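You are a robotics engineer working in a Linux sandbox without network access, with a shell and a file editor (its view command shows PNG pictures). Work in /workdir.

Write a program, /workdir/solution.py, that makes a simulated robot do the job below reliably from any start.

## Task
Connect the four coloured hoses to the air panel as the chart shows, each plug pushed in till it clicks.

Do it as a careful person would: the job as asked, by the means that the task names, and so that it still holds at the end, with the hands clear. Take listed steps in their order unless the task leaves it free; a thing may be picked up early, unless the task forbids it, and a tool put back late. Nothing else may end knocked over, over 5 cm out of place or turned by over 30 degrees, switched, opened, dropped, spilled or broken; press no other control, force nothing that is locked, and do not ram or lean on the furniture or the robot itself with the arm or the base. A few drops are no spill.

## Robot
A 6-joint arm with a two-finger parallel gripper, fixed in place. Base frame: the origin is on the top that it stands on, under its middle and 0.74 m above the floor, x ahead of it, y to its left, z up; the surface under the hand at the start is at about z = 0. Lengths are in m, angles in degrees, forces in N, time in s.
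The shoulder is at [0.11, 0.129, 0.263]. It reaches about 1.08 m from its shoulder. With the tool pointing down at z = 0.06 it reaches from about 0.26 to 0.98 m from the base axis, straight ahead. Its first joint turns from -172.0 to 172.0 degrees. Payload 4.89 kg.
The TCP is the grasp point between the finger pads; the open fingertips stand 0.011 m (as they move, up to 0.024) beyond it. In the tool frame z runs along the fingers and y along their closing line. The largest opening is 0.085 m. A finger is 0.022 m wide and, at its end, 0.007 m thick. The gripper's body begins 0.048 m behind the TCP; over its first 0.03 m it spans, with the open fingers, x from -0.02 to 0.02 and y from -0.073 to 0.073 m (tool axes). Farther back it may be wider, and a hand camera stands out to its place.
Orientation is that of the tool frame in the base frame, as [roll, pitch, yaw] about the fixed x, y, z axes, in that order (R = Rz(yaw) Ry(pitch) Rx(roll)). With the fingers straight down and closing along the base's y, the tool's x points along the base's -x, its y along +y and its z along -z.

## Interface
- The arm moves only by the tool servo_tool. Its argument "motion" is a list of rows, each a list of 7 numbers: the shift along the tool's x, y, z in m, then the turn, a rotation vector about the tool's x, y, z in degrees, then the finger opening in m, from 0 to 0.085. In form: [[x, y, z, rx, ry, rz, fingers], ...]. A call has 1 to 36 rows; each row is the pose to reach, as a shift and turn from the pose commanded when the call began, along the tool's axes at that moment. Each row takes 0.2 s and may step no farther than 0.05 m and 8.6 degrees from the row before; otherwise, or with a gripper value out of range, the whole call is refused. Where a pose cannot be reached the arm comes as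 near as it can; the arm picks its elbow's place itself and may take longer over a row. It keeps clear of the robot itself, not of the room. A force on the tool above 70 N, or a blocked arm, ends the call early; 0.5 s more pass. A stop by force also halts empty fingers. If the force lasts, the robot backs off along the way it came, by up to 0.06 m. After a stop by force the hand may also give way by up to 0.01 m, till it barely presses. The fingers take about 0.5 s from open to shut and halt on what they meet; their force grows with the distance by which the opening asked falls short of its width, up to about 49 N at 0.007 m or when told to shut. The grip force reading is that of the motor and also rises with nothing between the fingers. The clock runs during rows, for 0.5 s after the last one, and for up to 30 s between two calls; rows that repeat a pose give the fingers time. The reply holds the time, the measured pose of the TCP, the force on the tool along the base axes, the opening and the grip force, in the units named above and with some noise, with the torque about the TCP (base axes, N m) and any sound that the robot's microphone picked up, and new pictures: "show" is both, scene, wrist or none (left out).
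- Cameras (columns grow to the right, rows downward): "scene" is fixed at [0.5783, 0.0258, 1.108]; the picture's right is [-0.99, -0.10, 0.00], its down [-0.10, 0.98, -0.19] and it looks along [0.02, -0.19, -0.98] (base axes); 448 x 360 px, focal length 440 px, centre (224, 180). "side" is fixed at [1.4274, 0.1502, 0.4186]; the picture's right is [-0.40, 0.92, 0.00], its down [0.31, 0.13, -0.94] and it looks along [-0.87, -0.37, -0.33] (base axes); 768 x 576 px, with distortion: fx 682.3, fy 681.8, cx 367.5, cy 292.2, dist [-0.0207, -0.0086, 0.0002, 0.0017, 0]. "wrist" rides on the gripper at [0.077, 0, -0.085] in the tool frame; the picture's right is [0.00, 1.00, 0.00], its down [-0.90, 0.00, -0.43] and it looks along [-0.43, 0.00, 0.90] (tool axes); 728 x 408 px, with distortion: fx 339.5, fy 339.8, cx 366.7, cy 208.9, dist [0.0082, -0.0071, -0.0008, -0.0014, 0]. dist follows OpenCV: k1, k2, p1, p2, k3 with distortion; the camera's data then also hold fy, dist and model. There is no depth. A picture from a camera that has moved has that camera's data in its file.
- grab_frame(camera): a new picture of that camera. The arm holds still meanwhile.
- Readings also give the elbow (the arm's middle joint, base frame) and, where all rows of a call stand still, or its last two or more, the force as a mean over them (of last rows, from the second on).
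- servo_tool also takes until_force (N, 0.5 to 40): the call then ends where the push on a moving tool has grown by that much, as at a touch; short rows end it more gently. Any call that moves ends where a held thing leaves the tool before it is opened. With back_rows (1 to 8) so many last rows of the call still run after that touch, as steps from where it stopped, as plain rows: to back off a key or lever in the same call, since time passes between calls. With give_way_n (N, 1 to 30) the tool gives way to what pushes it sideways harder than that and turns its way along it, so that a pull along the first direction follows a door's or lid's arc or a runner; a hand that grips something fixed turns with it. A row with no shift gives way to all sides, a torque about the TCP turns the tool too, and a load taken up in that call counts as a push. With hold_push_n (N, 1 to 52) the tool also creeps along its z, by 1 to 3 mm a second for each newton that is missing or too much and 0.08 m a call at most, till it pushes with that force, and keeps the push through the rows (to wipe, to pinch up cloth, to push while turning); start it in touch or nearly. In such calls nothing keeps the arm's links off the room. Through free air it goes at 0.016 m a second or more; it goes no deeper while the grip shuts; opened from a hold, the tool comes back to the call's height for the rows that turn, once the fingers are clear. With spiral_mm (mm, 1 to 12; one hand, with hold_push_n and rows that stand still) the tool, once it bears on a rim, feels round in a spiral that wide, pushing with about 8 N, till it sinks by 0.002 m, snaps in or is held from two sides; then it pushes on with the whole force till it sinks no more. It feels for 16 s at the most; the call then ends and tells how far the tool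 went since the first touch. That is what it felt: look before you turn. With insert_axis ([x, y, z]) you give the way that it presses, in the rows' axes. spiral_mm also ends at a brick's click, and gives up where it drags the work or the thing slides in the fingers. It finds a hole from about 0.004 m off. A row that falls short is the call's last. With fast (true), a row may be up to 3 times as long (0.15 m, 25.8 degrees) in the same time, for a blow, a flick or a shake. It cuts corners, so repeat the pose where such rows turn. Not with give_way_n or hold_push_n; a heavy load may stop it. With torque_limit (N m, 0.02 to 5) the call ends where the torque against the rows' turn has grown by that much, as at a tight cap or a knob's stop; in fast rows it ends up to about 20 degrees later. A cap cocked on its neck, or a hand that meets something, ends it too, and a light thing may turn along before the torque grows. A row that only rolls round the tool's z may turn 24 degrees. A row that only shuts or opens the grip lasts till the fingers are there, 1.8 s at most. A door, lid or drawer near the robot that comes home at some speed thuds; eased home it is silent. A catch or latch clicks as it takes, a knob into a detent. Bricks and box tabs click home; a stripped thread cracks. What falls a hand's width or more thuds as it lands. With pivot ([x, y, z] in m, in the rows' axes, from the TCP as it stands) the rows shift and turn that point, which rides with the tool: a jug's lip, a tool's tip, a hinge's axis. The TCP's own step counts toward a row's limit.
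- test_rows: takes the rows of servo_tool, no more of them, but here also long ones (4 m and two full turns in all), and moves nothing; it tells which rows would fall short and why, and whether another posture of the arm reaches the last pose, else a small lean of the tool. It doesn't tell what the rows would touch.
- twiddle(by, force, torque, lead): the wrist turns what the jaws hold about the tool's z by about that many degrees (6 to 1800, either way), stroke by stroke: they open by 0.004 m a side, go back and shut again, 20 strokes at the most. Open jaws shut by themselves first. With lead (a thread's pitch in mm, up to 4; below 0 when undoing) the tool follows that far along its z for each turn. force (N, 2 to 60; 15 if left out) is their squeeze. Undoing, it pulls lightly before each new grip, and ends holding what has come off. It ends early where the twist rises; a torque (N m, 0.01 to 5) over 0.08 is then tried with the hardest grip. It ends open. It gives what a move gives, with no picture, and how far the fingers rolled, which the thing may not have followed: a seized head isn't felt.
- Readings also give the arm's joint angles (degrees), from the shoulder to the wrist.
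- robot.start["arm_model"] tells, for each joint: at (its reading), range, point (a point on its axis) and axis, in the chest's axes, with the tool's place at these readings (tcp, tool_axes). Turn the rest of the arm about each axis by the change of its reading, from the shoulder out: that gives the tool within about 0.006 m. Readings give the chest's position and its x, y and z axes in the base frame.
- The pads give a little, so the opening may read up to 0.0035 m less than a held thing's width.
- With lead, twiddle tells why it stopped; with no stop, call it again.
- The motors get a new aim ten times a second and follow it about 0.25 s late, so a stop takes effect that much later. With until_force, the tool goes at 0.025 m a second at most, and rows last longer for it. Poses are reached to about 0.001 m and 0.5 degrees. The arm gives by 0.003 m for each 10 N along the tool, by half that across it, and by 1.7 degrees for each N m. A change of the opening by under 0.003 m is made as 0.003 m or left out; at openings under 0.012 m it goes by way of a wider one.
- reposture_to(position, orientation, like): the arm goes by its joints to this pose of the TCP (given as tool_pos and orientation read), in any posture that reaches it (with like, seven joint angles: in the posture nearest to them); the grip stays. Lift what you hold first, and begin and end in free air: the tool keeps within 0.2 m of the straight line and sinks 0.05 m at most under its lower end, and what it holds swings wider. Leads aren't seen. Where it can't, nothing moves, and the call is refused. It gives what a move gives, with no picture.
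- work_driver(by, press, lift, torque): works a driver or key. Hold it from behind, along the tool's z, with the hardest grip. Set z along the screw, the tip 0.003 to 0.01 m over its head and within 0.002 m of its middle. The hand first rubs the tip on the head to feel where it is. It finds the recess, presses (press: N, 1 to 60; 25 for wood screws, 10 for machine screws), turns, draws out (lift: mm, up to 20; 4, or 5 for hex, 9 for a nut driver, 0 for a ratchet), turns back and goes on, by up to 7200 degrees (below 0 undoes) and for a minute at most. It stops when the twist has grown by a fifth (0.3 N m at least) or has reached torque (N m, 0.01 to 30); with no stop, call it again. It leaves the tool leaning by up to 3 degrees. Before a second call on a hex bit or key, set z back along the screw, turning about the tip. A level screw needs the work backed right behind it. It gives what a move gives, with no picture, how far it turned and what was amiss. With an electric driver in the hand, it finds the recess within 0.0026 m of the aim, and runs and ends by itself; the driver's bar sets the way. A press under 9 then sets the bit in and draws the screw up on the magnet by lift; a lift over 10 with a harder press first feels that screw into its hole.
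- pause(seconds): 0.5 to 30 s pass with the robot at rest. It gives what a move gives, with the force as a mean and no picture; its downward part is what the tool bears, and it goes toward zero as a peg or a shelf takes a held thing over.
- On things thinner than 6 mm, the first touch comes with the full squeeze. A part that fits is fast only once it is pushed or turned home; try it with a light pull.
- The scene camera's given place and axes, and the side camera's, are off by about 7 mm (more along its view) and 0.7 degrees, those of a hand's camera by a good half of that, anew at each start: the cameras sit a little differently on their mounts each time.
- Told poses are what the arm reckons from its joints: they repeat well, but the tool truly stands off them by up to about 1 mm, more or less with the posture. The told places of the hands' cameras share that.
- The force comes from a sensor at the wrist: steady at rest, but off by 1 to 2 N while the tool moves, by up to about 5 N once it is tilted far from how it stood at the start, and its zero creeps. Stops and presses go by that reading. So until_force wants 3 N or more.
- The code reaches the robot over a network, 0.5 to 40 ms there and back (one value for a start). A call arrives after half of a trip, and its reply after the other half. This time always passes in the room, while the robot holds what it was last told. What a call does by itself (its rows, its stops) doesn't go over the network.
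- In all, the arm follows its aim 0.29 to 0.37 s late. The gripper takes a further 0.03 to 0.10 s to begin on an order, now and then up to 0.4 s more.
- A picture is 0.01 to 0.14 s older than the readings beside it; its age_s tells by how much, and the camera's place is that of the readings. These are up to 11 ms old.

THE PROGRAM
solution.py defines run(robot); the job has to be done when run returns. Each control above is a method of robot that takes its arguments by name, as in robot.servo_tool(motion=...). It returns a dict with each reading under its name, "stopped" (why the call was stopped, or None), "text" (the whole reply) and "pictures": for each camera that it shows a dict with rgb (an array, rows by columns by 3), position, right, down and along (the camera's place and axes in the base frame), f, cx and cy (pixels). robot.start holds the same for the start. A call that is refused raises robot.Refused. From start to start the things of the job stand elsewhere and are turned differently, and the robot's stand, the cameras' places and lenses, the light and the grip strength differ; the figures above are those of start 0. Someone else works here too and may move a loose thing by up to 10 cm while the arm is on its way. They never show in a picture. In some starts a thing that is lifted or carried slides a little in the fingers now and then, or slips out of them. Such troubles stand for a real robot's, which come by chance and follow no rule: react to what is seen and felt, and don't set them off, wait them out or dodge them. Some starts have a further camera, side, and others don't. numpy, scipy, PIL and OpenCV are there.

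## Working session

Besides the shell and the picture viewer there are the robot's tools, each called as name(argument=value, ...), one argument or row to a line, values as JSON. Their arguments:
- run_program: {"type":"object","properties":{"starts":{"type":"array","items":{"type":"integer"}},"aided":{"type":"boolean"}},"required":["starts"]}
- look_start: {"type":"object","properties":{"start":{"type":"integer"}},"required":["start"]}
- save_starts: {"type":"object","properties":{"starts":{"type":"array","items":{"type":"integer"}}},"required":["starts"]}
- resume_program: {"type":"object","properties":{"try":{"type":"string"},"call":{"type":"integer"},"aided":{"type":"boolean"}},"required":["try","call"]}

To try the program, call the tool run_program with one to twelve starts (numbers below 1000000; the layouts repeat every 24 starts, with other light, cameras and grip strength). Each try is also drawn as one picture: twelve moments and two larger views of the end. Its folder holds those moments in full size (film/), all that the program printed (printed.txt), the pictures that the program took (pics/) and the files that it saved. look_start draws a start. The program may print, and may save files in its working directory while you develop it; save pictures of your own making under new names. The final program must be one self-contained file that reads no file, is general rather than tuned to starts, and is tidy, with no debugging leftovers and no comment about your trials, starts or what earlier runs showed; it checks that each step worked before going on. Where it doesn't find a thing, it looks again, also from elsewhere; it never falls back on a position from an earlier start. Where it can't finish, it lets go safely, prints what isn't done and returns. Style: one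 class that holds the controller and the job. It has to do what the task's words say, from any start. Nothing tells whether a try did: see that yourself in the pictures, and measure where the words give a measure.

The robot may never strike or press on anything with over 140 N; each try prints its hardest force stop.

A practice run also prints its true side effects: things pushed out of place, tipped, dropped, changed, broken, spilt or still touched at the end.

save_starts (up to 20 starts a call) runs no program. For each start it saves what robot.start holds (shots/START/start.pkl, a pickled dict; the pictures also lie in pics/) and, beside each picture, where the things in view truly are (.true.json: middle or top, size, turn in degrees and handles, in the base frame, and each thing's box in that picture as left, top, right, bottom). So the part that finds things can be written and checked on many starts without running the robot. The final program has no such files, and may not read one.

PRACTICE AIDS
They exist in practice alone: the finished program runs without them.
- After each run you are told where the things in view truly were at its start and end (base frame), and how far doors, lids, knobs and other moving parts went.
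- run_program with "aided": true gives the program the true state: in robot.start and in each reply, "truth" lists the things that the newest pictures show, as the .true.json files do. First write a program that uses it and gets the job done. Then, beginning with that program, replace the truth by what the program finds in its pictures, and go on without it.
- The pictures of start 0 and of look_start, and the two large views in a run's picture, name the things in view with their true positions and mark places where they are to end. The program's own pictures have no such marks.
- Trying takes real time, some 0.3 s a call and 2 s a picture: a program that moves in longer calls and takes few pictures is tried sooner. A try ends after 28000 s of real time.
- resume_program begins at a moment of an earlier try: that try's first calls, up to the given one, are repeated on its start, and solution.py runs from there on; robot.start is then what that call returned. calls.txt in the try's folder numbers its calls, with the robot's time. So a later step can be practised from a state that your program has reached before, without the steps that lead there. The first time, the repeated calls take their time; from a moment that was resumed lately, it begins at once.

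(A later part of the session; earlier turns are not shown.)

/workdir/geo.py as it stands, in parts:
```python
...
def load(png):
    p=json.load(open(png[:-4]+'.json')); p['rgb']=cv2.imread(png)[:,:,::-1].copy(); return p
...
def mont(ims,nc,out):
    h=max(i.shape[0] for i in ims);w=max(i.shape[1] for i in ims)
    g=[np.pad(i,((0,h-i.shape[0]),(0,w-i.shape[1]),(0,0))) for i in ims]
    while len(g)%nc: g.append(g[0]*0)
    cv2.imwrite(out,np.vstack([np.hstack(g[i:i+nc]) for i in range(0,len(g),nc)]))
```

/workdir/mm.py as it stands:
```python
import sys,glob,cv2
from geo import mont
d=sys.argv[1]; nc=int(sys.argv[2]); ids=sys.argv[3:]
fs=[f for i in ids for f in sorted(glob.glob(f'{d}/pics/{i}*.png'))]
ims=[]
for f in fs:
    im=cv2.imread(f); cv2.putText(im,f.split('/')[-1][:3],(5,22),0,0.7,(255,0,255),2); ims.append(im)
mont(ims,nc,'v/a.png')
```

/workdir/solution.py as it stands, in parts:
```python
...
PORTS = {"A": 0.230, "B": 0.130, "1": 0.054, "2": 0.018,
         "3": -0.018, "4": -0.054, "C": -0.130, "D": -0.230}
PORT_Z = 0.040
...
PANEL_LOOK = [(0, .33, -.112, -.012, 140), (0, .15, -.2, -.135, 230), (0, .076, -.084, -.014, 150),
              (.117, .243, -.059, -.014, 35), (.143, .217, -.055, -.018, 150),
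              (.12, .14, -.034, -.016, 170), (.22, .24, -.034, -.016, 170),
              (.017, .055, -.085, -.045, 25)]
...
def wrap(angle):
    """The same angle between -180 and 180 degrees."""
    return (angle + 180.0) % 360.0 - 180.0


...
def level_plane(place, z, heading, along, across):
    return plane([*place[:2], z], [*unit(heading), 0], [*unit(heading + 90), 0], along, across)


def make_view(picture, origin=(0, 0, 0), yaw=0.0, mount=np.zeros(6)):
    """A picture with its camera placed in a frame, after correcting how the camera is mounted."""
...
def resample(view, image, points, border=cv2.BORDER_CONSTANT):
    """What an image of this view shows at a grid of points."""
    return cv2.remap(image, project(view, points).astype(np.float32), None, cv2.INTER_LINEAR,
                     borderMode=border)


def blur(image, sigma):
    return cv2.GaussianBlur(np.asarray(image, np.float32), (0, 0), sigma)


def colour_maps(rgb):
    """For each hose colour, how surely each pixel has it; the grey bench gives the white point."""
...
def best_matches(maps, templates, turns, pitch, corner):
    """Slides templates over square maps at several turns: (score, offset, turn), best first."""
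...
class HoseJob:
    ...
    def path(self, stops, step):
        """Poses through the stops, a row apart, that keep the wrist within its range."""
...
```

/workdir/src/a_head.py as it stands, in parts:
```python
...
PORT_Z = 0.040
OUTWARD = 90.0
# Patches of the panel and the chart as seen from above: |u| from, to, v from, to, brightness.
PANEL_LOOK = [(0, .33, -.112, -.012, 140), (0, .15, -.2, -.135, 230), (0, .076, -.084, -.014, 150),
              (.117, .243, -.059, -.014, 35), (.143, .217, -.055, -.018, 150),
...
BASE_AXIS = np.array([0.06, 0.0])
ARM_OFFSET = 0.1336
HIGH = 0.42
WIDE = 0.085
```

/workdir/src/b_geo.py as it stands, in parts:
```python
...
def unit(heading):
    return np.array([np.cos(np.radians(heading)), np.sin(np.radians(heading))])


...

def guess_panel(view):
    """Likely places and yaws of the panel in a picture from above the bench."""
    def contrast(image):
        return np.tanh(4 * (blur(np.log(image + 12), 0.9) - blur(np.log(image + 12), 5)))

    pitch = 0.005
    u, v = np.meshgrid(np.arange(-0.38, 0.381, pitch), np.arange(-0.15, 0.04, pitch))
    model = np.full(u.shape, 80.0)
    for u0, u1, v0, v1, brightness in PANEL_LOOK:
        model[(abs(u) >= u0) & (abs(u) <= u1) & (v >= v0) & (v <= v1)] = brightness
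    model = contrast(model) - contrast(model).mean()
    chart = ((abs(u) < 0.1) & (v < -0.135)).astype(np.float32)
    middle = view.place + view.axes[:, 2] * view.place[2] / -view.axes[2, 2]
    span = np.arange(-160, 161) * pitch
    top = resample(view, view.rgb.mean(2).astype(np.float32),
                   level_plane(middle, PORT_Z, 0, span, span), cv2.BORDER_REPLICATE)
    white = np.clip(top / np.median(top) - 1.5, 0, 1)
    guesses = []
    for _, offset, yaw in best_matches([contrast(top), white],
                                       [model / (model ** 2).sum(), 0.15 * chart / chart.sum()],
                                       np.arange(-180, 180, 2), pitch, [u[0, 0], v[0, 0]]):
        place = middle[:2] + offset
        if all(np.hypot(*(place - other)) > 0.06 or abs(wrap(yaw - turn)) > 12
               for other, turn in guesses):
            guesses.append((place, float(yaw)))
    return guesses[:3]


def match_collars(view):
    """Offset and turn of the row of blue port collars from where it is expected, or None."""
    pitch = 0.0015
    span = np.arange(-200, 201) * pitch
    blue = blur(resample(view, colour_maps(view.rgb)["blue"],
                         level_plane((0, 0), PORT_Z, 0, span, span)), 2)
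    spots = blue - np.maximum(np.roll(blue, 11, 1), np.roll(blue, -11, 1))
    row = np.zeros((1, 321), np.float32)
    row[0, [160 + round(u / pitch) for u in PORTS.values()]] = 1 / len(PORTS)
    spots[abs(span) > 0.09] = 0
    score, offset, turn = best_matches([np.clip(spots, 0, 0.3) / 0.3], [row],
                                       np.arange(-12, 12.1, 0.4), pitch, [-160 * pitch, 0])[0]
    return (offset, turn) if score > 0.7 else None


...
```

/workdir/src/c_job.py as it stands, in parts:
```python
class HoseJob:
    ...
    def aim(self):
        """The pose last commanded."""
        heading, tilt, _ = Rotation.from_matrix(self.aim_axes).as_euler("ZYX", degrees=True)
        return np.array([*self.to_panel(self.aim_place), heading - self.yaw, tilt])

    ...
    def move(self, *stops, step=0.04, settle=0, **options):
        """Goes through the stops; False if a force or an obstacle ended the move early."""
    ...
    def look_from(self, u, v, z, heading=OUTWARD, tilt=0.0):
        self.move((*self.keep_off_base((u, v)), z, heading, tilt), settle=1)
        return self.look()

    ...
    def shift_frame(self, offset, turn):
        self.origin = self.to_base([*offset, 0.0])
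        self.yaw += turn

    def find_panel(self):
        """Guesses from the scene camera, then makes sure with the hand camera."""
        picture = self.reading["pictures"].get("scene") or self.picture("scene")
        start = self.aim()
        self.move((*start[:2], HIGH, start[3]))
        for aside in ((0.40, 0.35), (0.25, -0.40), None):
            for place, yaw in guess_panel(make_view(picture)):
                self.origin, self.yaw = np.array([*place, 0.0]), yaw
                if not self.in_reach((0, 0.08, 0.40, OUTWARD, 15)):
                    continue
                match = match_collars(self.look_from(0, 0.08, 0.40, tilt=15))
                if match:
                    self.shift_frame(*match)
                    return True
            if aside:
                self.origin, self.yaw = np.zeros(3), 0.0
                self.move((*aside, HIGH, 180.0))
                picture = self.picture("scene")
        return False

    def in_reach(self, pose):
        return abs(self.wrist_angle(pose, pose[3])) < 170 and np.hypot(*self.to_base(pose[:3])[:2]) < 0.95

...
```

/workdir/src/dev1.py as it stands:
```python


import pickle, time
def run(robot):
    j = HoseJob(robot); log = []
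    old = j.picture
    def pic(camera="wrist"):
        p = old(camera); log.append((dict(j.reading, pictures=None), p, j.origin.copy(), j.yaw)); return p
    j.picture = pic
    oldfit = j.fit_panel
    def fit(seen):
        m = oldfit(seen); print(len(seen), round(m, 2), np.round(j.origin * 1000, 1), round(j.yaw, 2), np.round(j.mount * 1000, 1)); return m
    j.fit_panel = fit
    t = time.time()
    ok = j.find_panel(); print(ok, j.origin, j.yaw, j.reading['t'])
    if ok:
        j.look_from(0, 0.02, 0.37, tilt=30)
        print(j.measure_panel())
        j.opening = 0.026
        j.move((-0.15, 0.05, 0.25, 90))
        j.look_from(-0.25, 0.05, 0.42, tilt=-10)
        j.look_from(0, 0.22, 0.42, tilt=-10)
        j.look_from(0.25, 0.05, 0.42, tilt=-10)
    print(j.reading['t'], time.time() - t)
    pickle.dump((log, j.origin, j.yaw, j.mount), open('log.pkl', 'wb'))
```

View /workdir/v/a.png

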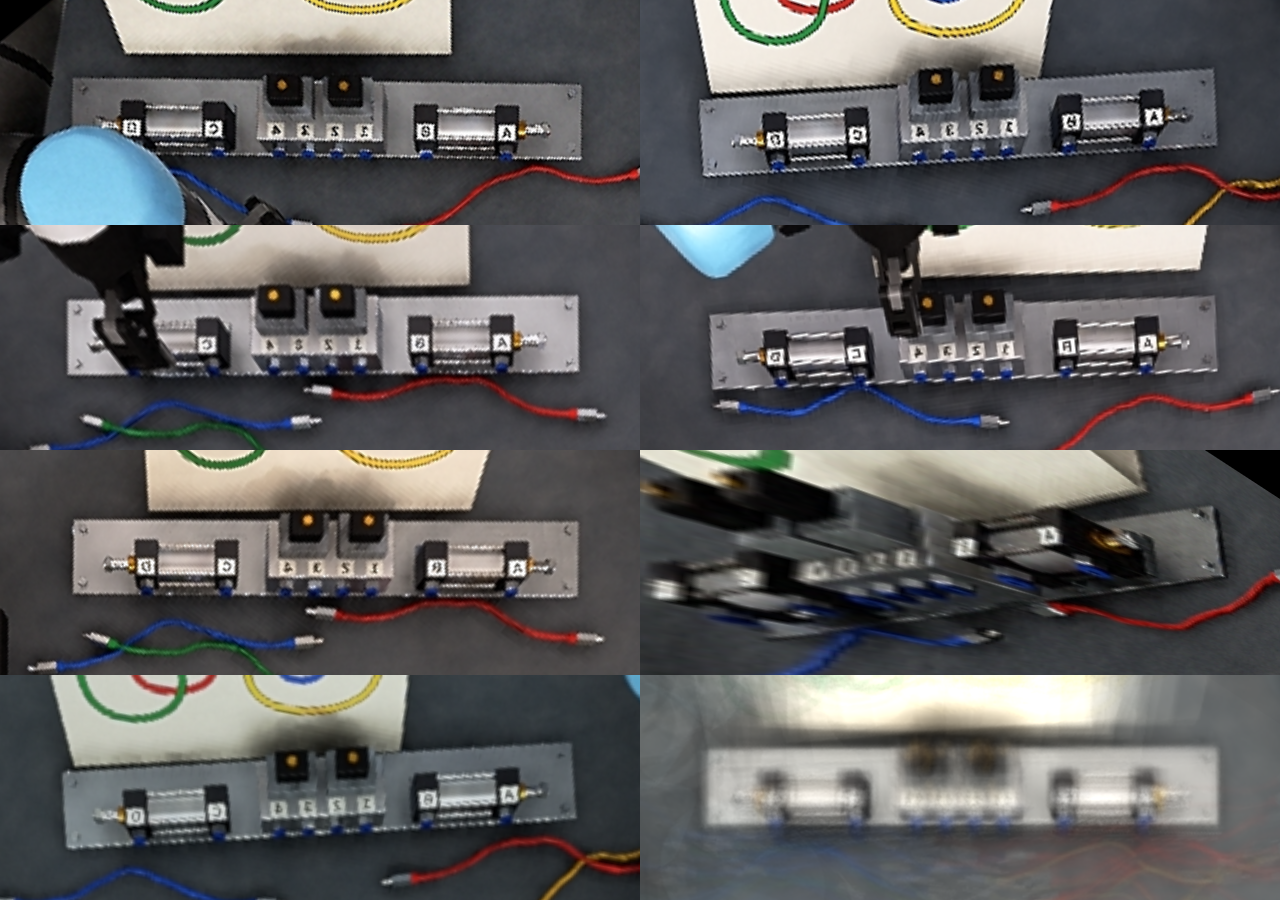

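```bash
cd /workdir; cat > /tmp/t1.py <<'E'
import sys; sys.path.insert(0,'/workdir')
import pickle,time,numpy as np,cv2
from solution import *
def guess(view,wb,wy):
    def contrast(image):
        return np.tanh(4 * (blur(np.log(image + 12), 0.9) - blur(np.log(image + 12), 5)))
    def spots(image):
        return np.tanh(12*np.maximum(blur(image,1)-blur(image,2.5),0))
    pitch = 0.005
    u, v = np.meshgrid(np.arange(-0.38, 0.381, pitch), np.arange(-0.15, 0.04, pitch))
    model = np.full(u.shape, 80.0)
    for u0, u1, v0, v1, brightness in PANEL_LOOK:
        model[(abs(u) >= u0) & (abs(u) <= u1) & (v >= v0) & (v <= v1)] = brightness
    model = contrast(model) - contrast(model).mean()
    def marks(us,at):
        m=sum(np.exp(-((u-a)**2+(v-at)**2)/(2*0.003**2)) for a in us); return (m/m.sum()).astype(np.float32)
    middle = (0.5,0)
    span = np.arange(-170, 171) * pitch
    def top(img,z): return resample(view, img, level_plane(middle, z, 0, span, span), cv2.BORDER_REPLICATE)
    r,g,b=np.moveaxis(np.log(view.rgb.astype(np.float32)+20),2,0)
    blue=spots(top(b-(r+g)/2,PORT_Z)); brass=spots(top((r+g)/2-b,0.113))
    guesses = []
    for sc, offset, yaw in best_matches([contrast(top(view.rgb.mean(2).astype(np.float32),PORT_Z)), blue,brass],
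                                       [model / (model ** 2).sum(), wb*marks(PORTS.values(),-0.003), wy*marks((-.036,.036),-0.059)],
                                       np.arange(-180, 180, 2), pitch, [u[0, 0], v[0, 0]]):
        place = middle[:2] + offset
        if all(np.hypot(*(place - other)) > 0.06 or abs(wrap(yaw - turn)) > 12 for other, turn,_ in guesses):
            guesses.append((place, float(yaw),sc))
    return guesses[:3]
T=pickle.load(open('/workdir/coarseT.pkl','rb'))
for s,(x,y,a) in T.items():
    d=pickle.load(open(f'/workdir/shots/{s}/start.pkl','rb')); v=make_view(d['pictures']['scene'])
    g=guess(v,0.4,0.3)
    print(s,np.round(v.place,2),[(np.round((p-[x,y])*1000).tolist(),round(wrap(yy-a)),round(sc,2)) for p,yy,sc in g[:2]])
E
python3 /tmp/t1.py
```

```text
0 [0.58 0.03 1.11] [([-0.0, -5.0], 0, 1.16), ([5.0, -125.0], -180, 0.86)]
1 [ 0.61 -0.04  1.12] [([3.0, -12.0], -2, 1.0), ([-0.0, -125.0], -180, 0.81)]
2 [ 0.83 -0.28  1.1 ] [([0.0, -3.0], 0, 1.23), ([-82.0, -83.0], -180, 0.79)]
3 [0.37 0.05 1.07] [([5.0, -10.0], 0, 1.14), ([5.0, -125.0], -180, 0.88)]
4 [0.89 0.2  1.42] [([-5.0, -15.0], 0, 0.96), ([-5.0, -125.0], -180, 0.73)]
5 [0.67 0.2  1.1 ] [([0.0, -15.0], -2, 1.01), ([-5.0, -125.0], 178, 0.79)]
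6 [ 0.62 -0.01  1.16] [([-0.0, -0.0], 0, 1.33), ([-0.0, -115.0], -180, 0.89)]
7 [ 0.76 -0.19  1.12] [([-0.0, -5.0], 0, 1.21), ([-5.0, -125.0], -180, 0.8)]
8 [ 0.36 -0.62  1.1 ] [([-2.0, 4.0], -2, 0.93), ([208.0, 268.0], 100, 0.68)]
9 [0.38 0.07 1.09] [([-0.0, -10.0], 0, 1.15), ([-0.0, -125.0], -180, 0.84)]
10 [0.88 0.16 1.09] [([-5.0, -10.0], 0, 1.09), ([-5.0, -125.0], -180, 0.81)]
11 [ 0.83 -0.06  1.05] [([-8.0, -8.0], 2, 1.04), ([-8.0, -123.0], -178, 0.8)]
12 [0.96 0.25 1.38] [([-5.0, -10.0], 0, 1.01), ([-5.0, -125.0], -180, 0.74)]
13 [0.4  0.06 1.05] [([5.0, -10.0], 0, 1.1), ([5.0, -125.0], -180, 0.85)]
14 [0.61 0.05 1.13] [([4.0, -13.0], -2, 1.08), ([-0.0, -125.0], -180, 0.83)]
15 [0.48 0.01 1.15] [([5.0, -15.0], 0, 1.02), ([5.0, -130.0], -180, 0.81)]
16 [0.83 0.02 1.07] [([-5.0, -10.0], 0, 1.26), ([-5.0, -125.0], -180, 1.01)]
17 [0.76 0.17 1.07] [([-5.0, -15.0], 0, 1.04), ([-5.0, -125.0], -180, 0.76)]
18 [ 0.62 -0.01  1.1 ] [([5.0, -10.0], 0, 1.03), ([5.0, -120.0], -180, 0.75)]
19 [0.65 0.13 1.06] [([5.0, -6.0], -2, 1.08), ([5.0, -121.0], 178, 0.81)]
20 [ 0.76 -0.01  1.07] [([-5.0, -5.0], 0, 1.32), ([-5.0, -120.0], -180, 1.03)]
21 [0.68 0.16 1.02] [([-0.0, -10.0], 0, 1.04), ([-5.0, -125.0], -180, 0.93)]
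22 [0.72 0.22 1.35] [([-0.0, -10.0], 0, 1.0), ([-0.0, -125.0], -180, 0.81)]
23 [0.65 0.03 1.09] [([-0.0, -10.0], 0, 1.07), ([-5.0, -130.0], -180, 0.85)]
1000 [ 0.89 -0.06  1.09] [([-0.0, -0.0], 0, 1.3), ([-5.0, -120.0], -180, 0.99)]
1001 [0.39 0.14 1.06] [([9.0, -19.0], 0, 0.96), ([9.0, -129.0], -180, 0.72)]
1002 [0.74 0.02 1.08] [([-5.0, -10.0], 0, 1.1), ([-5.0, -125.0], -180, 0.79)]
1003 [0.57 0.   1.1 ] [([-0.0, -5.0], 0, 1.34), ([-0.0, -120.0], -180, 0.97)]
1004 [0.44 0.09 1.05] [([5.0, -10.0], 0, 1.13), ([10.0, -125.0], -180, 0.95)]
1005 [0.78 0.16 1.01] [([-5.0, -15.0], 0, 1.1), ([-5.0, -130.0], -180, 0.89)]
1006 [ 0.52 -0.32  1.07] [([-0.0, -0.0], 0, 1.54), ([-0.0, -120.0], -180, 1.05)]
1007 [ 0.47 -0.5   1.05] [([-0.0, -0.0], 0, 1.44), ([-0.0, -125.0], -180, 1.03)]
1008 [ 0.52 -0.42  1.09] [([-5.0, -0.0], 0, 1.52), ([-0.0, -125.0], -180, 0.99)]
1009 [0.62 0.06 1.09] [([3.0, -17.0], -2, 0.98), ([-0.0, -125.0], -180, 0.77)]
1010 [ 0.9  -0.41  1.07] [([-4.0, -1.0], 2, 1.24), ([-87.0, -87.0], -178, 0.82)]
1011 [1.47 0.05 0.34] [([24.0, -172.0], 36, 0.56), ([-41.0, -18.0], -8, 0.56)]
1012 [0.64 0.15 1.09] [([-0.0, -20.0], 0, 0.94), ([-0.0, -125.0], -180, 0.76)]
1013 [0.49 0.12 1.14] [([5.0, -15.0], 0, 1.08), ([5.0, -130.0], -180, 0.85)]
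1014 [0.8  0.23 1.43] [([-0.0, -5.0], 0, 1.29), ([-5.0, -120.0], -180, 0.94)]
1015 [ 0.35 -0.06  1.07] [([10.0, -10.0], 0, 0.98), ([10.0, -130.0], -180, 0.72)]
1016 [ 0.36 -0.52  1.14] [([-3.0, 3.0], -2, 0.98), ([77.0, 82.0], 176, 0.73)]
1017 [0.91 0.03 1.07] [([-5.0, -10.0], 0, 1.16), ([-5.0, -125.0], -180, 0.87)]
1018 [0.68 0.15 1.12] [([-0.0, 5.0], 0, 1.07), ([-0.0, -105.0], -180, 0.68)]
1019 [ 0.88 -0.04  1.04] [([-5.0, -5.0], 0, 1.14), ([-5.0, -125.0], -180, 0.85)]
```

```bash
cd /workdir; python3 - <<'E'
s=open('src/b_geo.py').read()
a=s.index('def guess_panel'); b=s.index('def match_collars')
s=s[:a]+'''def guess_panel(view):
    """Likely places and yaws of the panel, by its outline, blue collars and brass nuts."""
    pitch = 0.005
    span = np.arange(-170, 171) * pitch
    u, v = np.meshgrid(np.arange(-0.38, 0.381, pitch), np.arange(-0.15, 0.04, pitch))

    def from_above(image, z):
        return resample(view, image, level_plane(BENCH_MIDDLE, z, 0, span, span), cv2.BORDER_REPLICATE)

    def contrast(image):
        return np.tanh(4 * (blur(np.log(image + 12), 0.9) - blur(np.log(image + 12), 5)))

    def spots(image):
        return np.tanh(12 * np.maximum(blur(image, 1) - blur(image, 2.5), 0))

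    def marks(along, out):
        dots = sum(np.exp(-((u - at) ** 2 + (v - out) ** 2) / (2 * 0.003 ** 2)) for at in along)
        return (dots / dots.sum()).astype(np.float32)

    outline = np.full(u.shape, 80.0)
    for u0, u1, v0, v1, brightness in PANEL_LOOK:
        outline[(abs(u) >= u0) & (abs(u) <= u1) & (v >= v0) & (v <= v1)] = brightness
    outline = contrast(outline) - contrast(outline).mean()
    blueness = np.log(view.rgb.astype(np.float32) + 20) @ np.float32([-0.5, -0.5, 1])
    maps = [contrast(from_above(view.rgb.mean(2, dtype=np.float32), PORT_Z)),
            spots(from_above(blueness, PORT_Z)), spots(from_above(-blueness, NUT[2]))]
    templates = [outline / (outline ** 2).sum(), 0.4 * marks(PORTS.values(), -0.003),
                 0.3 * marks((-NUT[0], NUT[0]), NUT[1])]
    guesses = []
    for score, offset, yaw in best_matches(maps, templates, np.arange(-180, 180, 2), pitch,
                                           [u[0, 0], v[0, 0]]):
        place = BENCH_MIDDLE + offset
        if score > 0.65 and all(np.hypot(*(place - other)) > 0.06 or abs(wrap(yaw - turn)) > 12
                                for other, turn in guesses):
            guesses.append((place, float(yaw)))
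    return guesses[:3]


'''+s[b:]
open('src/b_geo.py','w').write(s)
s=open('src/a_head.py').read()
s=s.replace('OUTWARD = 90.0\n','OUTWARD = 90.0\nNUT = (0.036, -0.059, 0.113)\n').replace('ARM_OFFSET = 0.1336\n','ARM_OFFSET = 0.1336\nBENCH_MIDDLE = np.array([0.5, 0.0])\n')
open('src/a_head.py','w').write(s)
s=open('src/c_job.py').read()
a=s.index('    def find_panel'); b=s.index('    def in_reach')
s=s[:a]+'''    def find_panel(self):
        """Guesses where the panel is, from wherever it shows, and makes sure by its collars."""
        picture = self.picture("scene")
        start = self.aim()
        self.move((*start[:2], HIGH, start[3]))
        for lookout in (0, -40, 40, -80, 80, None):
            for place, yaw in guess_panel(make_view(picture)):
                self.origin, self.yaw = np.array([*place, 0.0]), yaw
                if self.in_reach((0, 0.08, 0.40, OUTWARD)):
                    match = match_collars(self.look_from(0, 0.08, 0.40, tilt=15))
                    if match:
                        self.shift_frame(*match)
                        return True
            if lookout is not None:
                self.origin, self.yaw = np.zeros(3), 0.0
                self.move((*0.55 * unit(lookout), 0.55, 180 + lookout, -10), settle=1)
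                picture = self.picture()
        return False

'''+s[b:]
open('src/c_job.py','w').write(s)
E
cat src/a_head.py src/b_geo.py src/c_job.py src/dev1.py > solution.py; python3 -c "import solution"
```

```text
(no output)
```

run_program(
  starts=[0,1011,8,2],
)

```text
start 0: the program ran to its end; ended at 31 s after 25 calls; force stops 0; side effects: none; picture: runs/008_start0/film.png
truly, at the start (base frame, m): blue air hose middle [0.337, -0.274, 0.007]; blue hose plug middle [0.503, -0.248, 0.008], turned -172.0 degrees; blue hose plug middle [0.172, -0.246, 0.007], turned -57.0 degrees; yellow air hose middle [0.778, -0.152, 0.004]; yellow hose plug middle [0.947, -0.128, 0.007], turned -7.0 degrees; yellow hose plug middle [0.609, -0.14, 0.007], turned 17.0 degrees; red air hose middle [0.831, -0.227, 0.004]; red hose plug middle [1.0, -0.204, 0.007], turned -10.0 degrees; red hose plug middle [0.661, -0.215, 0.007], turned 14.0 degrees; green air hose middle [0.413, -0.268, 0.005]; green hose plug middle [0.569, -0.201, 0.007], turned -7.0 degrees; green hose plug middle [0.246, -0.295, 0.008], turned -168.0 degrees
truly, at the end (base frame, m): blue air hose middle [0.337, -0.274, 0.007]; blue hose plug middle [0.503, -0.248, 0.008], turned -172.0 degrees; blue hose plug middle [0.172, -0.246, 0.007], turned -57.0 degrees; yellow air hose middle [0.778, -0.152, 0.004]; yellow hose plug middle [0.947, -0.128, 0.007], turned -7.0 degrees; yellow hose plug middle [0.609, -0.14, 0.007], turned 17.0 degrees; red air hose middle [0.831, -0.227, 0.004]; red hose plug middle [1.0, -0.204, 0.007], turned -10.0 degrees; red hose plug middle [0.661, -0.215, 0.007], turned 14.0 degrees; green air hose middle [0.413, -0.268, 0.005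]; green hose plug middle [0.569, -0.201, 0.007], turned -7.0 degrees; green hose plug middle [0.246, -0.295, 0.008], turned -168.0 degrees
True [ 0.55387566 -0.31087303  0.        ] -1.1999999999999904 5.9
8 0.08 [ 5.494e+02 -3.111e+02 -3.000e-01] 0.14 [ 0.   2.2 -2.1 -1.6 -2.3 -2.3]
11 0.09 [ 5.510e+02 -3.099e+02 -2.000e-01] 0.1 [ 1.6  1.2 -3.1 -2.6 -2.6 -1.7]
15 0.17 [ 5.499e+02 -3.100e+02 -1.000e-01] -0.04 [ 0.5  0.9 -3.  -4.  -3.2  0.2]
21 0.18 [ 5.496e+02 -3.098e+02  3.000e-01] -0.18 [ 0.5  1.6 -3.6 -2.4 -4.7  1.9]
25 0.2 [ 549.7 -310.     0.7] -0.1 [ 0.6  1.8 -3.8 -3.3 -4.4  0.9]
28 0.19 [ 549.6 -310.     0.8] -0.09 [ 0.5  1.8 -3.9 -3.5 -4.3  0.6]
True
31.4 27.378308296203613

start 1011: the program ran to its end; ended at 34 s after 27 calls; force stops 0; side effects: none; picture: runs/008_start1011/film.png
truly, at the start (base frame, m): blue air hose middle [0.366, -0.29, 0.004]; blue hose plug middle [0.537, -0.284, 0.007], turned -18.0 degrees; blue hose plug middle [0.199, -0.261, 0.007], turned 9.0 degrees; yellow air hose middle [0.658, -0.042, 0.004]; yellow hose plug middle [0.829, -0.032, 0.007], turned -12.0 degrees; yellow hose plug middle [0.49, -0.016, 0.007], turned -6.0 degrees; red air hose middle [0.809, -0.282, 0.004]; red hose plug middle [0.979, -0.306, 0.007], turned 12.0 degrees; red hose plug middle [0.64, -0.305, 0.007], turned -20.0 degrees; green air hose middle [0.46, -0.092, 0.005]; green hose plug middle [0.613, -0.02, 0.008], turned -161.0 degrees; green hose plug middle [0.294, -0.129, 0.007], turned 15.0 degrees
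truly, at the end (base frame, m): blue air hose middle [0.366, -0.29, 0.004]; blue hose plug middle [0.537, -0.284, 0.007], turned -18.0 degrees; blue hose plug middle [0.199, -0.261, 0.007], turned 9.0 degrees; yellow air hose middle [0.658, -0.042, 0.004]; yellow hose plug middle [0.829, -0.032, 0.007], turned -12.0 degrees; yellow hose plug middle [0.49, -0.016, 0.007], turned -6.0 degrees; red air hose middle [0.809, -0.282, 0.004]; red hose plug middle [0.979, -0.306, 0.007], turned 12.0 degrees; red hose plug middle [0.64, -0.305, 0.007], turned -20.0 degrees; green air hose middle [0.46, -0.092, 0.005]; green hose plug middle [0.613, -0.02, 0.008], turned -161.0 degrees; green hose plug middle [0.294, -0.129, 0.007], turned 15.0 degrees
True [ 0.54688488 -0.30352135  0.        ] 0.400000000000011 8.8
8 0.12 [ 5.469e+02 -3.002e+02  4.000e-01] 0.61 [ 0.  -5.4  4.8  2.4  1.7  1.8]
11 0.12 [ 5.509e+02 -3.097e+02  2.000e-01] 0.45 [ 4.2  0.6 11.6 -0.1  0.   3.6]
16 0.14 [ 5.502e+02 -3.093e+02  2.000e-01] 0.32 [ 4.   0.6 11.4  1.4 -1.7  5.4]
22 0.18 [ 5.502e+02 -3.094e+02  5.000e-01] 0.37 [ 4.1  0.8 11.3  0.7 -1.6  4.2]
27 0.24 [ 5.498e+02 -3.094e+02 -1.000e-01] 0.22 [ 3.9  0.8 11.6  1.9 -2.5  6.3]
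30 0.23 [ 549.9 -309.4   -0. ] 0.22 [ 3.9  0.7 11.7  1.6 -2.6  6.2]
True
34.4 29.83579111099243

start 8: the program ran to its end; ended at 31 s after 25 calls; force stops 0; side effects: none; picture: runs/008_start8/film.png
truly, at the start (base frame, m): blue air hose middle [0.746, -0.376, 0.004]; blue hose plug middle [0.608, -0.277, 0.007], turned 124.0 degrees; blue hose plug middle [0.861, -0.502, 0.007], turned 152.0 degrees; yellow air hose middle [0.321, 0.021, 0.004]; yellow hose plug middle [0.242, 0.174, 0.007], turned 112.0 degrees; yellow hose plug middle [0.378, -0.141, 0.007], turned 98.0 degrees; red air hose middle [0.395, -0.008, 0.006]; red hose plug middle [0.264, 0.098, 0.007], turned -46.0 degrees; red hose plug middle [0.5, -0.14, 0.007], turned 105.0 degrees; green air hose middle [0.677, -0.403, 0.004]; green hose plug middle [0.55, -0.29, 0.007], turned 120.0 degrees; green hose plug middle [0.779, -0.54, 0.007], turned 137.0 degrees; hose kit box middle [0.386, 0.385, 0.045], turned -49.0 degrees
truly, at the end (base frame, m): blue air hose middle [0.746, -0.376, 0.004]; blue hose plug middle [0.608, -0.277, 0.007], turned 124.0 degrees; blue hose plug middle [0.861, -0.502, 0.007], turned 152.0 degrees; yellow air hose middle [0.321, 0.021, 0.004]; yellow hose plug middle [0.242, 0.174, 0.007], turned 112.0 degrees; yellow hose plug middle [0.378, -0.141, 0.007], turned 98.0 degrees; red air hose middle [0.395, -0.008, 0.006]; red hose plug middle [0.264, 0.098, 0.007], turned -46.0 degrees; red hose plug middle [0.5, -0.14, 0.007], turned 105.0 degrees; green air hose middle [0.677, -0.403, 0.004]; green hose plug middle [0.55, -0.29, 0.007], turned 120.0 degrees; green hose plug middle [0.779, -0.54, 0.007], turned 137.0 degrees
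True [ 0.60284788 -0.16936787  0.        ] 134.0 5.2
8 0.07 [ 6.091e+02 -1.691e+02 -4.000e-01] 135.2 [ 0.   5.1 -4.8 -2.6 -3.4 -3.5]
11 0.14 [ 6.072e+02 -1.691e+02 -4.000e-01] 135.07 [ 1.6  2.5 -5.9 -9.5 -4.6 -1.8]
15 0.1 [ 6.073e+02 -1.702e+02 -4.000e-01] 134.92 [ 1.3  2.  -6.3 -9.6 -7.  -0.4]
21 0.14 [ 6.073e+02 -1.701e+02 -6.000e-01] 134.95 [ 1.4  1.8 -6.  -9.6 -6.8 -0.7]
26 0.16 [ 6.074e+02 -1.699e+02 -4.000e-01] 134.99 [  1.4   1.9  -6.1 -10.4  -6.5  -1.2]
29 0.15 [ 6.074e+02 -1.698e+02 -5.000e-01] 134.97 [  1.4   1.9  -6.  -10.1  -6.6  -0.9]
True
31.2 27.439824104309082

start 2: the program ran to its end; ended at 33 s after 25 calls; force stops 0; side effects: none; picture: runs/008_start2/film.png
truly, at the start (base frame, m): blue air hose middle [0.34, -0.232, 0.004]; blue hose plug middle [0.488, -0.319, 0.007], turned -50.0 degrees; blue hose plug middle [0.214, -0.118, 0.007], turned -23.0 degrees; yellow air hose middle [0.728, -0.354, 0.004]; yellow hose plug middle [0.866, -0.455, 0.007], turned -52.0 degrees; yellow hose plug middle [0.616, -0.226, 0.007], turned -28.0 degrees; red air hose middle [0.646, -0.551, 0.004]; red hose plug middle [0.747, -0.688, 0.007], turned -71.0 degrees; red hose plug middle [0.575, -0.396, 0.007], turned -47.0 degrees; green air hose middle [0.424, -0.104, 0.004]; green hose plug middle [0.555, -0.213, 0.007], turned -59.0 degrees; green hose plug middle [0.318, 0.03, 0.007], turned -42.0 degrees
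truly, at the end (base frame, m): blue air hose middle [0.34, -0.232, 0.004]; blue hose plug middle [0.488, -0.319, 0.007], turned -50.0 degrees; blue hose plug middle [0.214, -0.118, 0.007], turned -23.0 degrees; yellow air hose middle [0.728, -0.354, 0.004]; yellow hose plug middle [0.866, -0.455, 0.007], turned -52.0 degrees; yellow hose plug middle [0.616, -0.226, 0.007], turned -28.0 degrees; red air hose middle [0.646, -0.551, 0.004]; red hose plug middle [0.747, -0.688, 0.007], turned -71.0 degrees; red hose plug middle [0.575, -0.396, 0.007], turned -47.0 degrees; green air hose middle [0.424, -0.104, 0.004]; green hose plug middle [0.555, -0.213, 0.007], turned -59.0 degrees; green hose plug middle [0.318, 0.03, 0.007], turned -42.0 degrees
True [ 0.45448964 -0.39148517  0.        ] -44.79999999999999 7.3
8 0.03 [ 457.1 -390.4   -0. ] -44.96 [-0.   0.1 -0.1 -0.1  6.1  6.4]
11 0.07 [ 452.4 -393.8   -0. ] -45.22 [-0.2  3.   3.9 -4.9  2.7  9.6]
16 0.08 [ 452.5 -395.2    0. ] -45.0 [-0.   3.2  4.4 -6.8  6.4  7. ]
22 0.14 [ 4.526e+02 -3.954e+02 -2.000e-01] -44.96 [ 0.1  3.   4.8 -6.9  6.6  6.3]
27 0.14 [ 4.524e+02 -3.954e+02 -3.000e-01] -45.0 [ 0.1  3.1  4.9 -6.4  6.1  6.9]
30 0.15 [ 4.524e+02 -3.954e+02 -2.000e-01] -44.99 [ 0.   3.1  4.9 -6.7  6.3  6.6]
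True
33.1 27.296156883239746
```

```bash
cd /workdir; python3 mm.py runs/008_start8 3 '0??_w'
```

```text
(no output)
```

View /workdir/v/a.png

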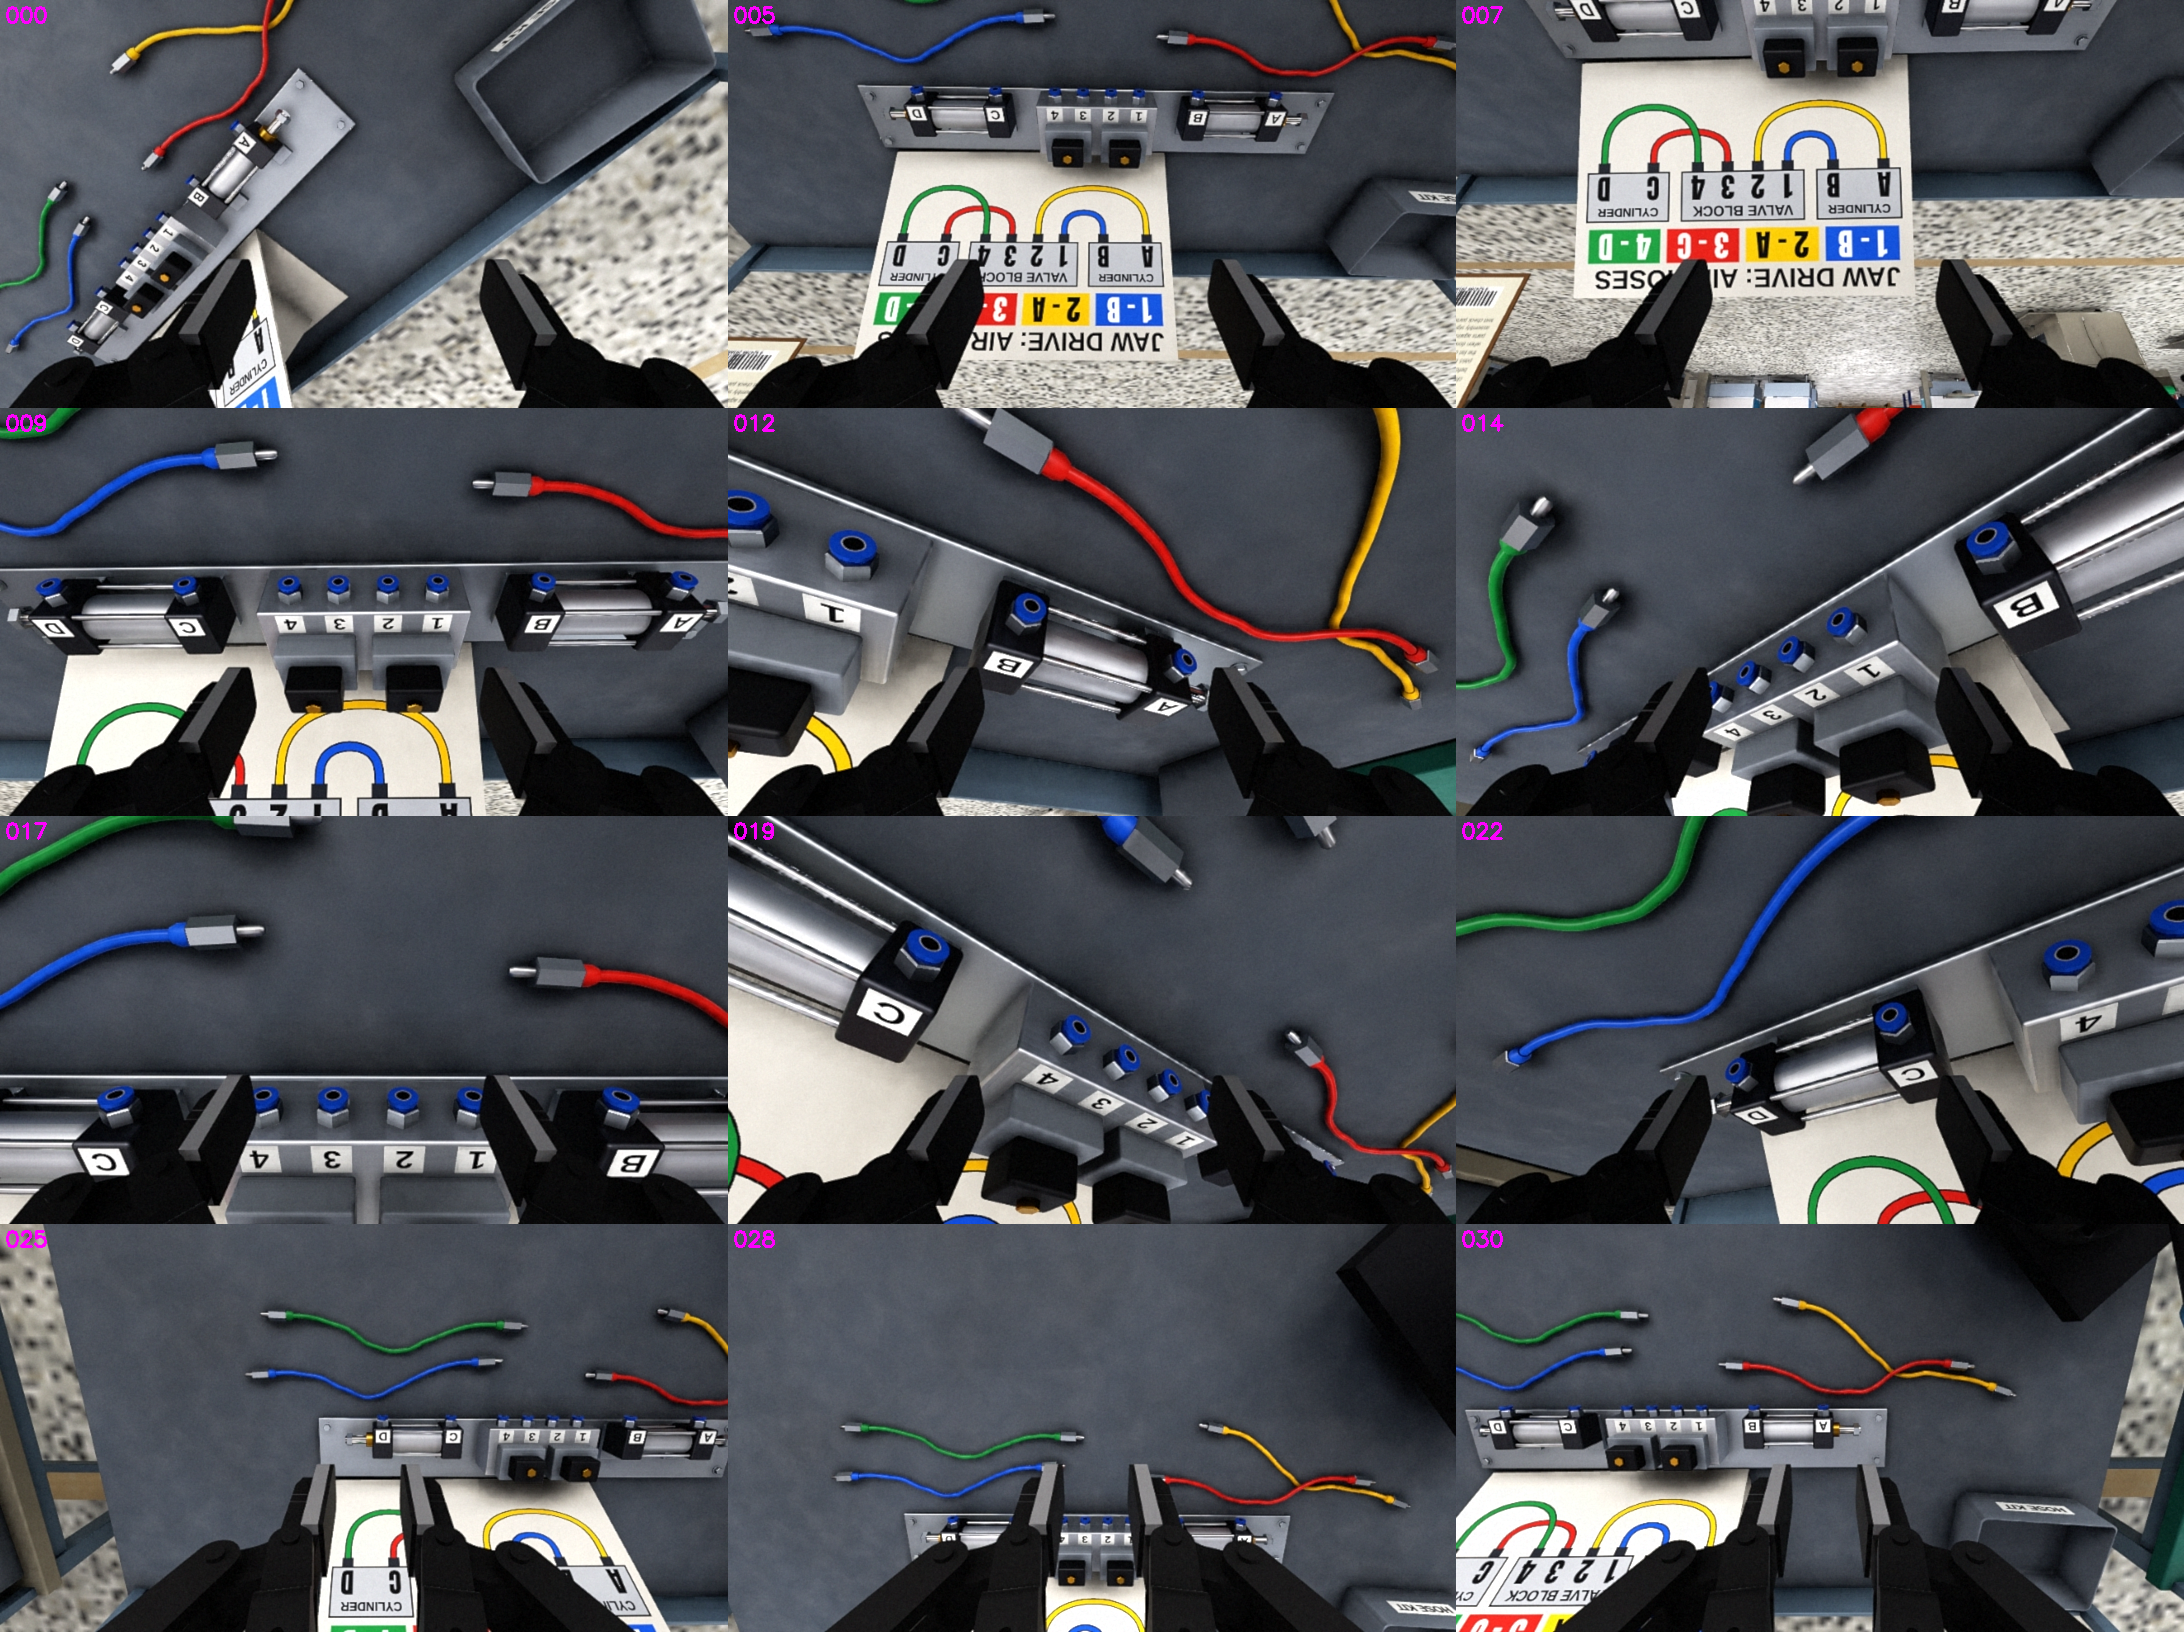

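```bash
cd /workdir; cat > /tmp/t2.py <<'E'
import sys; sys.path.insert(0,'/workdir')
import pickle,glob,json,numpy as np,cv2
from solution import *
from geo import mont,load
ims=[]
mount=np.array([0.5,1.8,-3.9,-3.5,-4.3,0.6])/1000
def add(view,p,z,h,col):
    g=level_plane(p,z,h,np.arange(-0.04,0.04,0.00025),np.arange(-0.015,0.015,0.00025))
    a=resample(view,view.rgb,g)[:,:,::-1].copy(); m=(resample(view,colour_maps(view.rgb)[col],g)*255).astype(np.uint8); b=np.dstack([m]*3)
    for im in (a,b): im[::4,::40]=(255,0,255); im[60,::4]=(255,0,255)
    ims.append(np.vstack([a,b]))
for f,p,z,h in [('003',(0.661+0.0135,-0.215),0.007,1.5),('007',(0.661+0.0135,-0.215),0.007,1.5),('017',(0.5318,-0.274+0.009),0.04,90),('043',(0.5318,-0.31+0.0245),0.04,90)]:
    add(make_view(load(f'/workdir/runs/004_start0/pics/{f}_wrist.png'),mount=mount),p,z,h,'red')
log,o,y,m=pickle.load(open('/workdir/runs/008_start0/log.pkl','rb'))
for k in (-3,-2,-1):
    v=make_view(log[k][1],mount=m)
    add(v,(0.661+0.0135,-0.215),0.007,1.5,'red'); add(v,(0.569-0.0125,-0.201-0.005),0.007,200,'green'); add(v,(0.503-0.0135,-0.248-.002),0.007,188,'blue'); add(v,(0.609+0.0135,-0.14),0.007,1.5,'yellow')
mont(ims,4,'/workdir/v/a.png')
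E
python3 /tmp/t2.py
```

```text
(no output)
```

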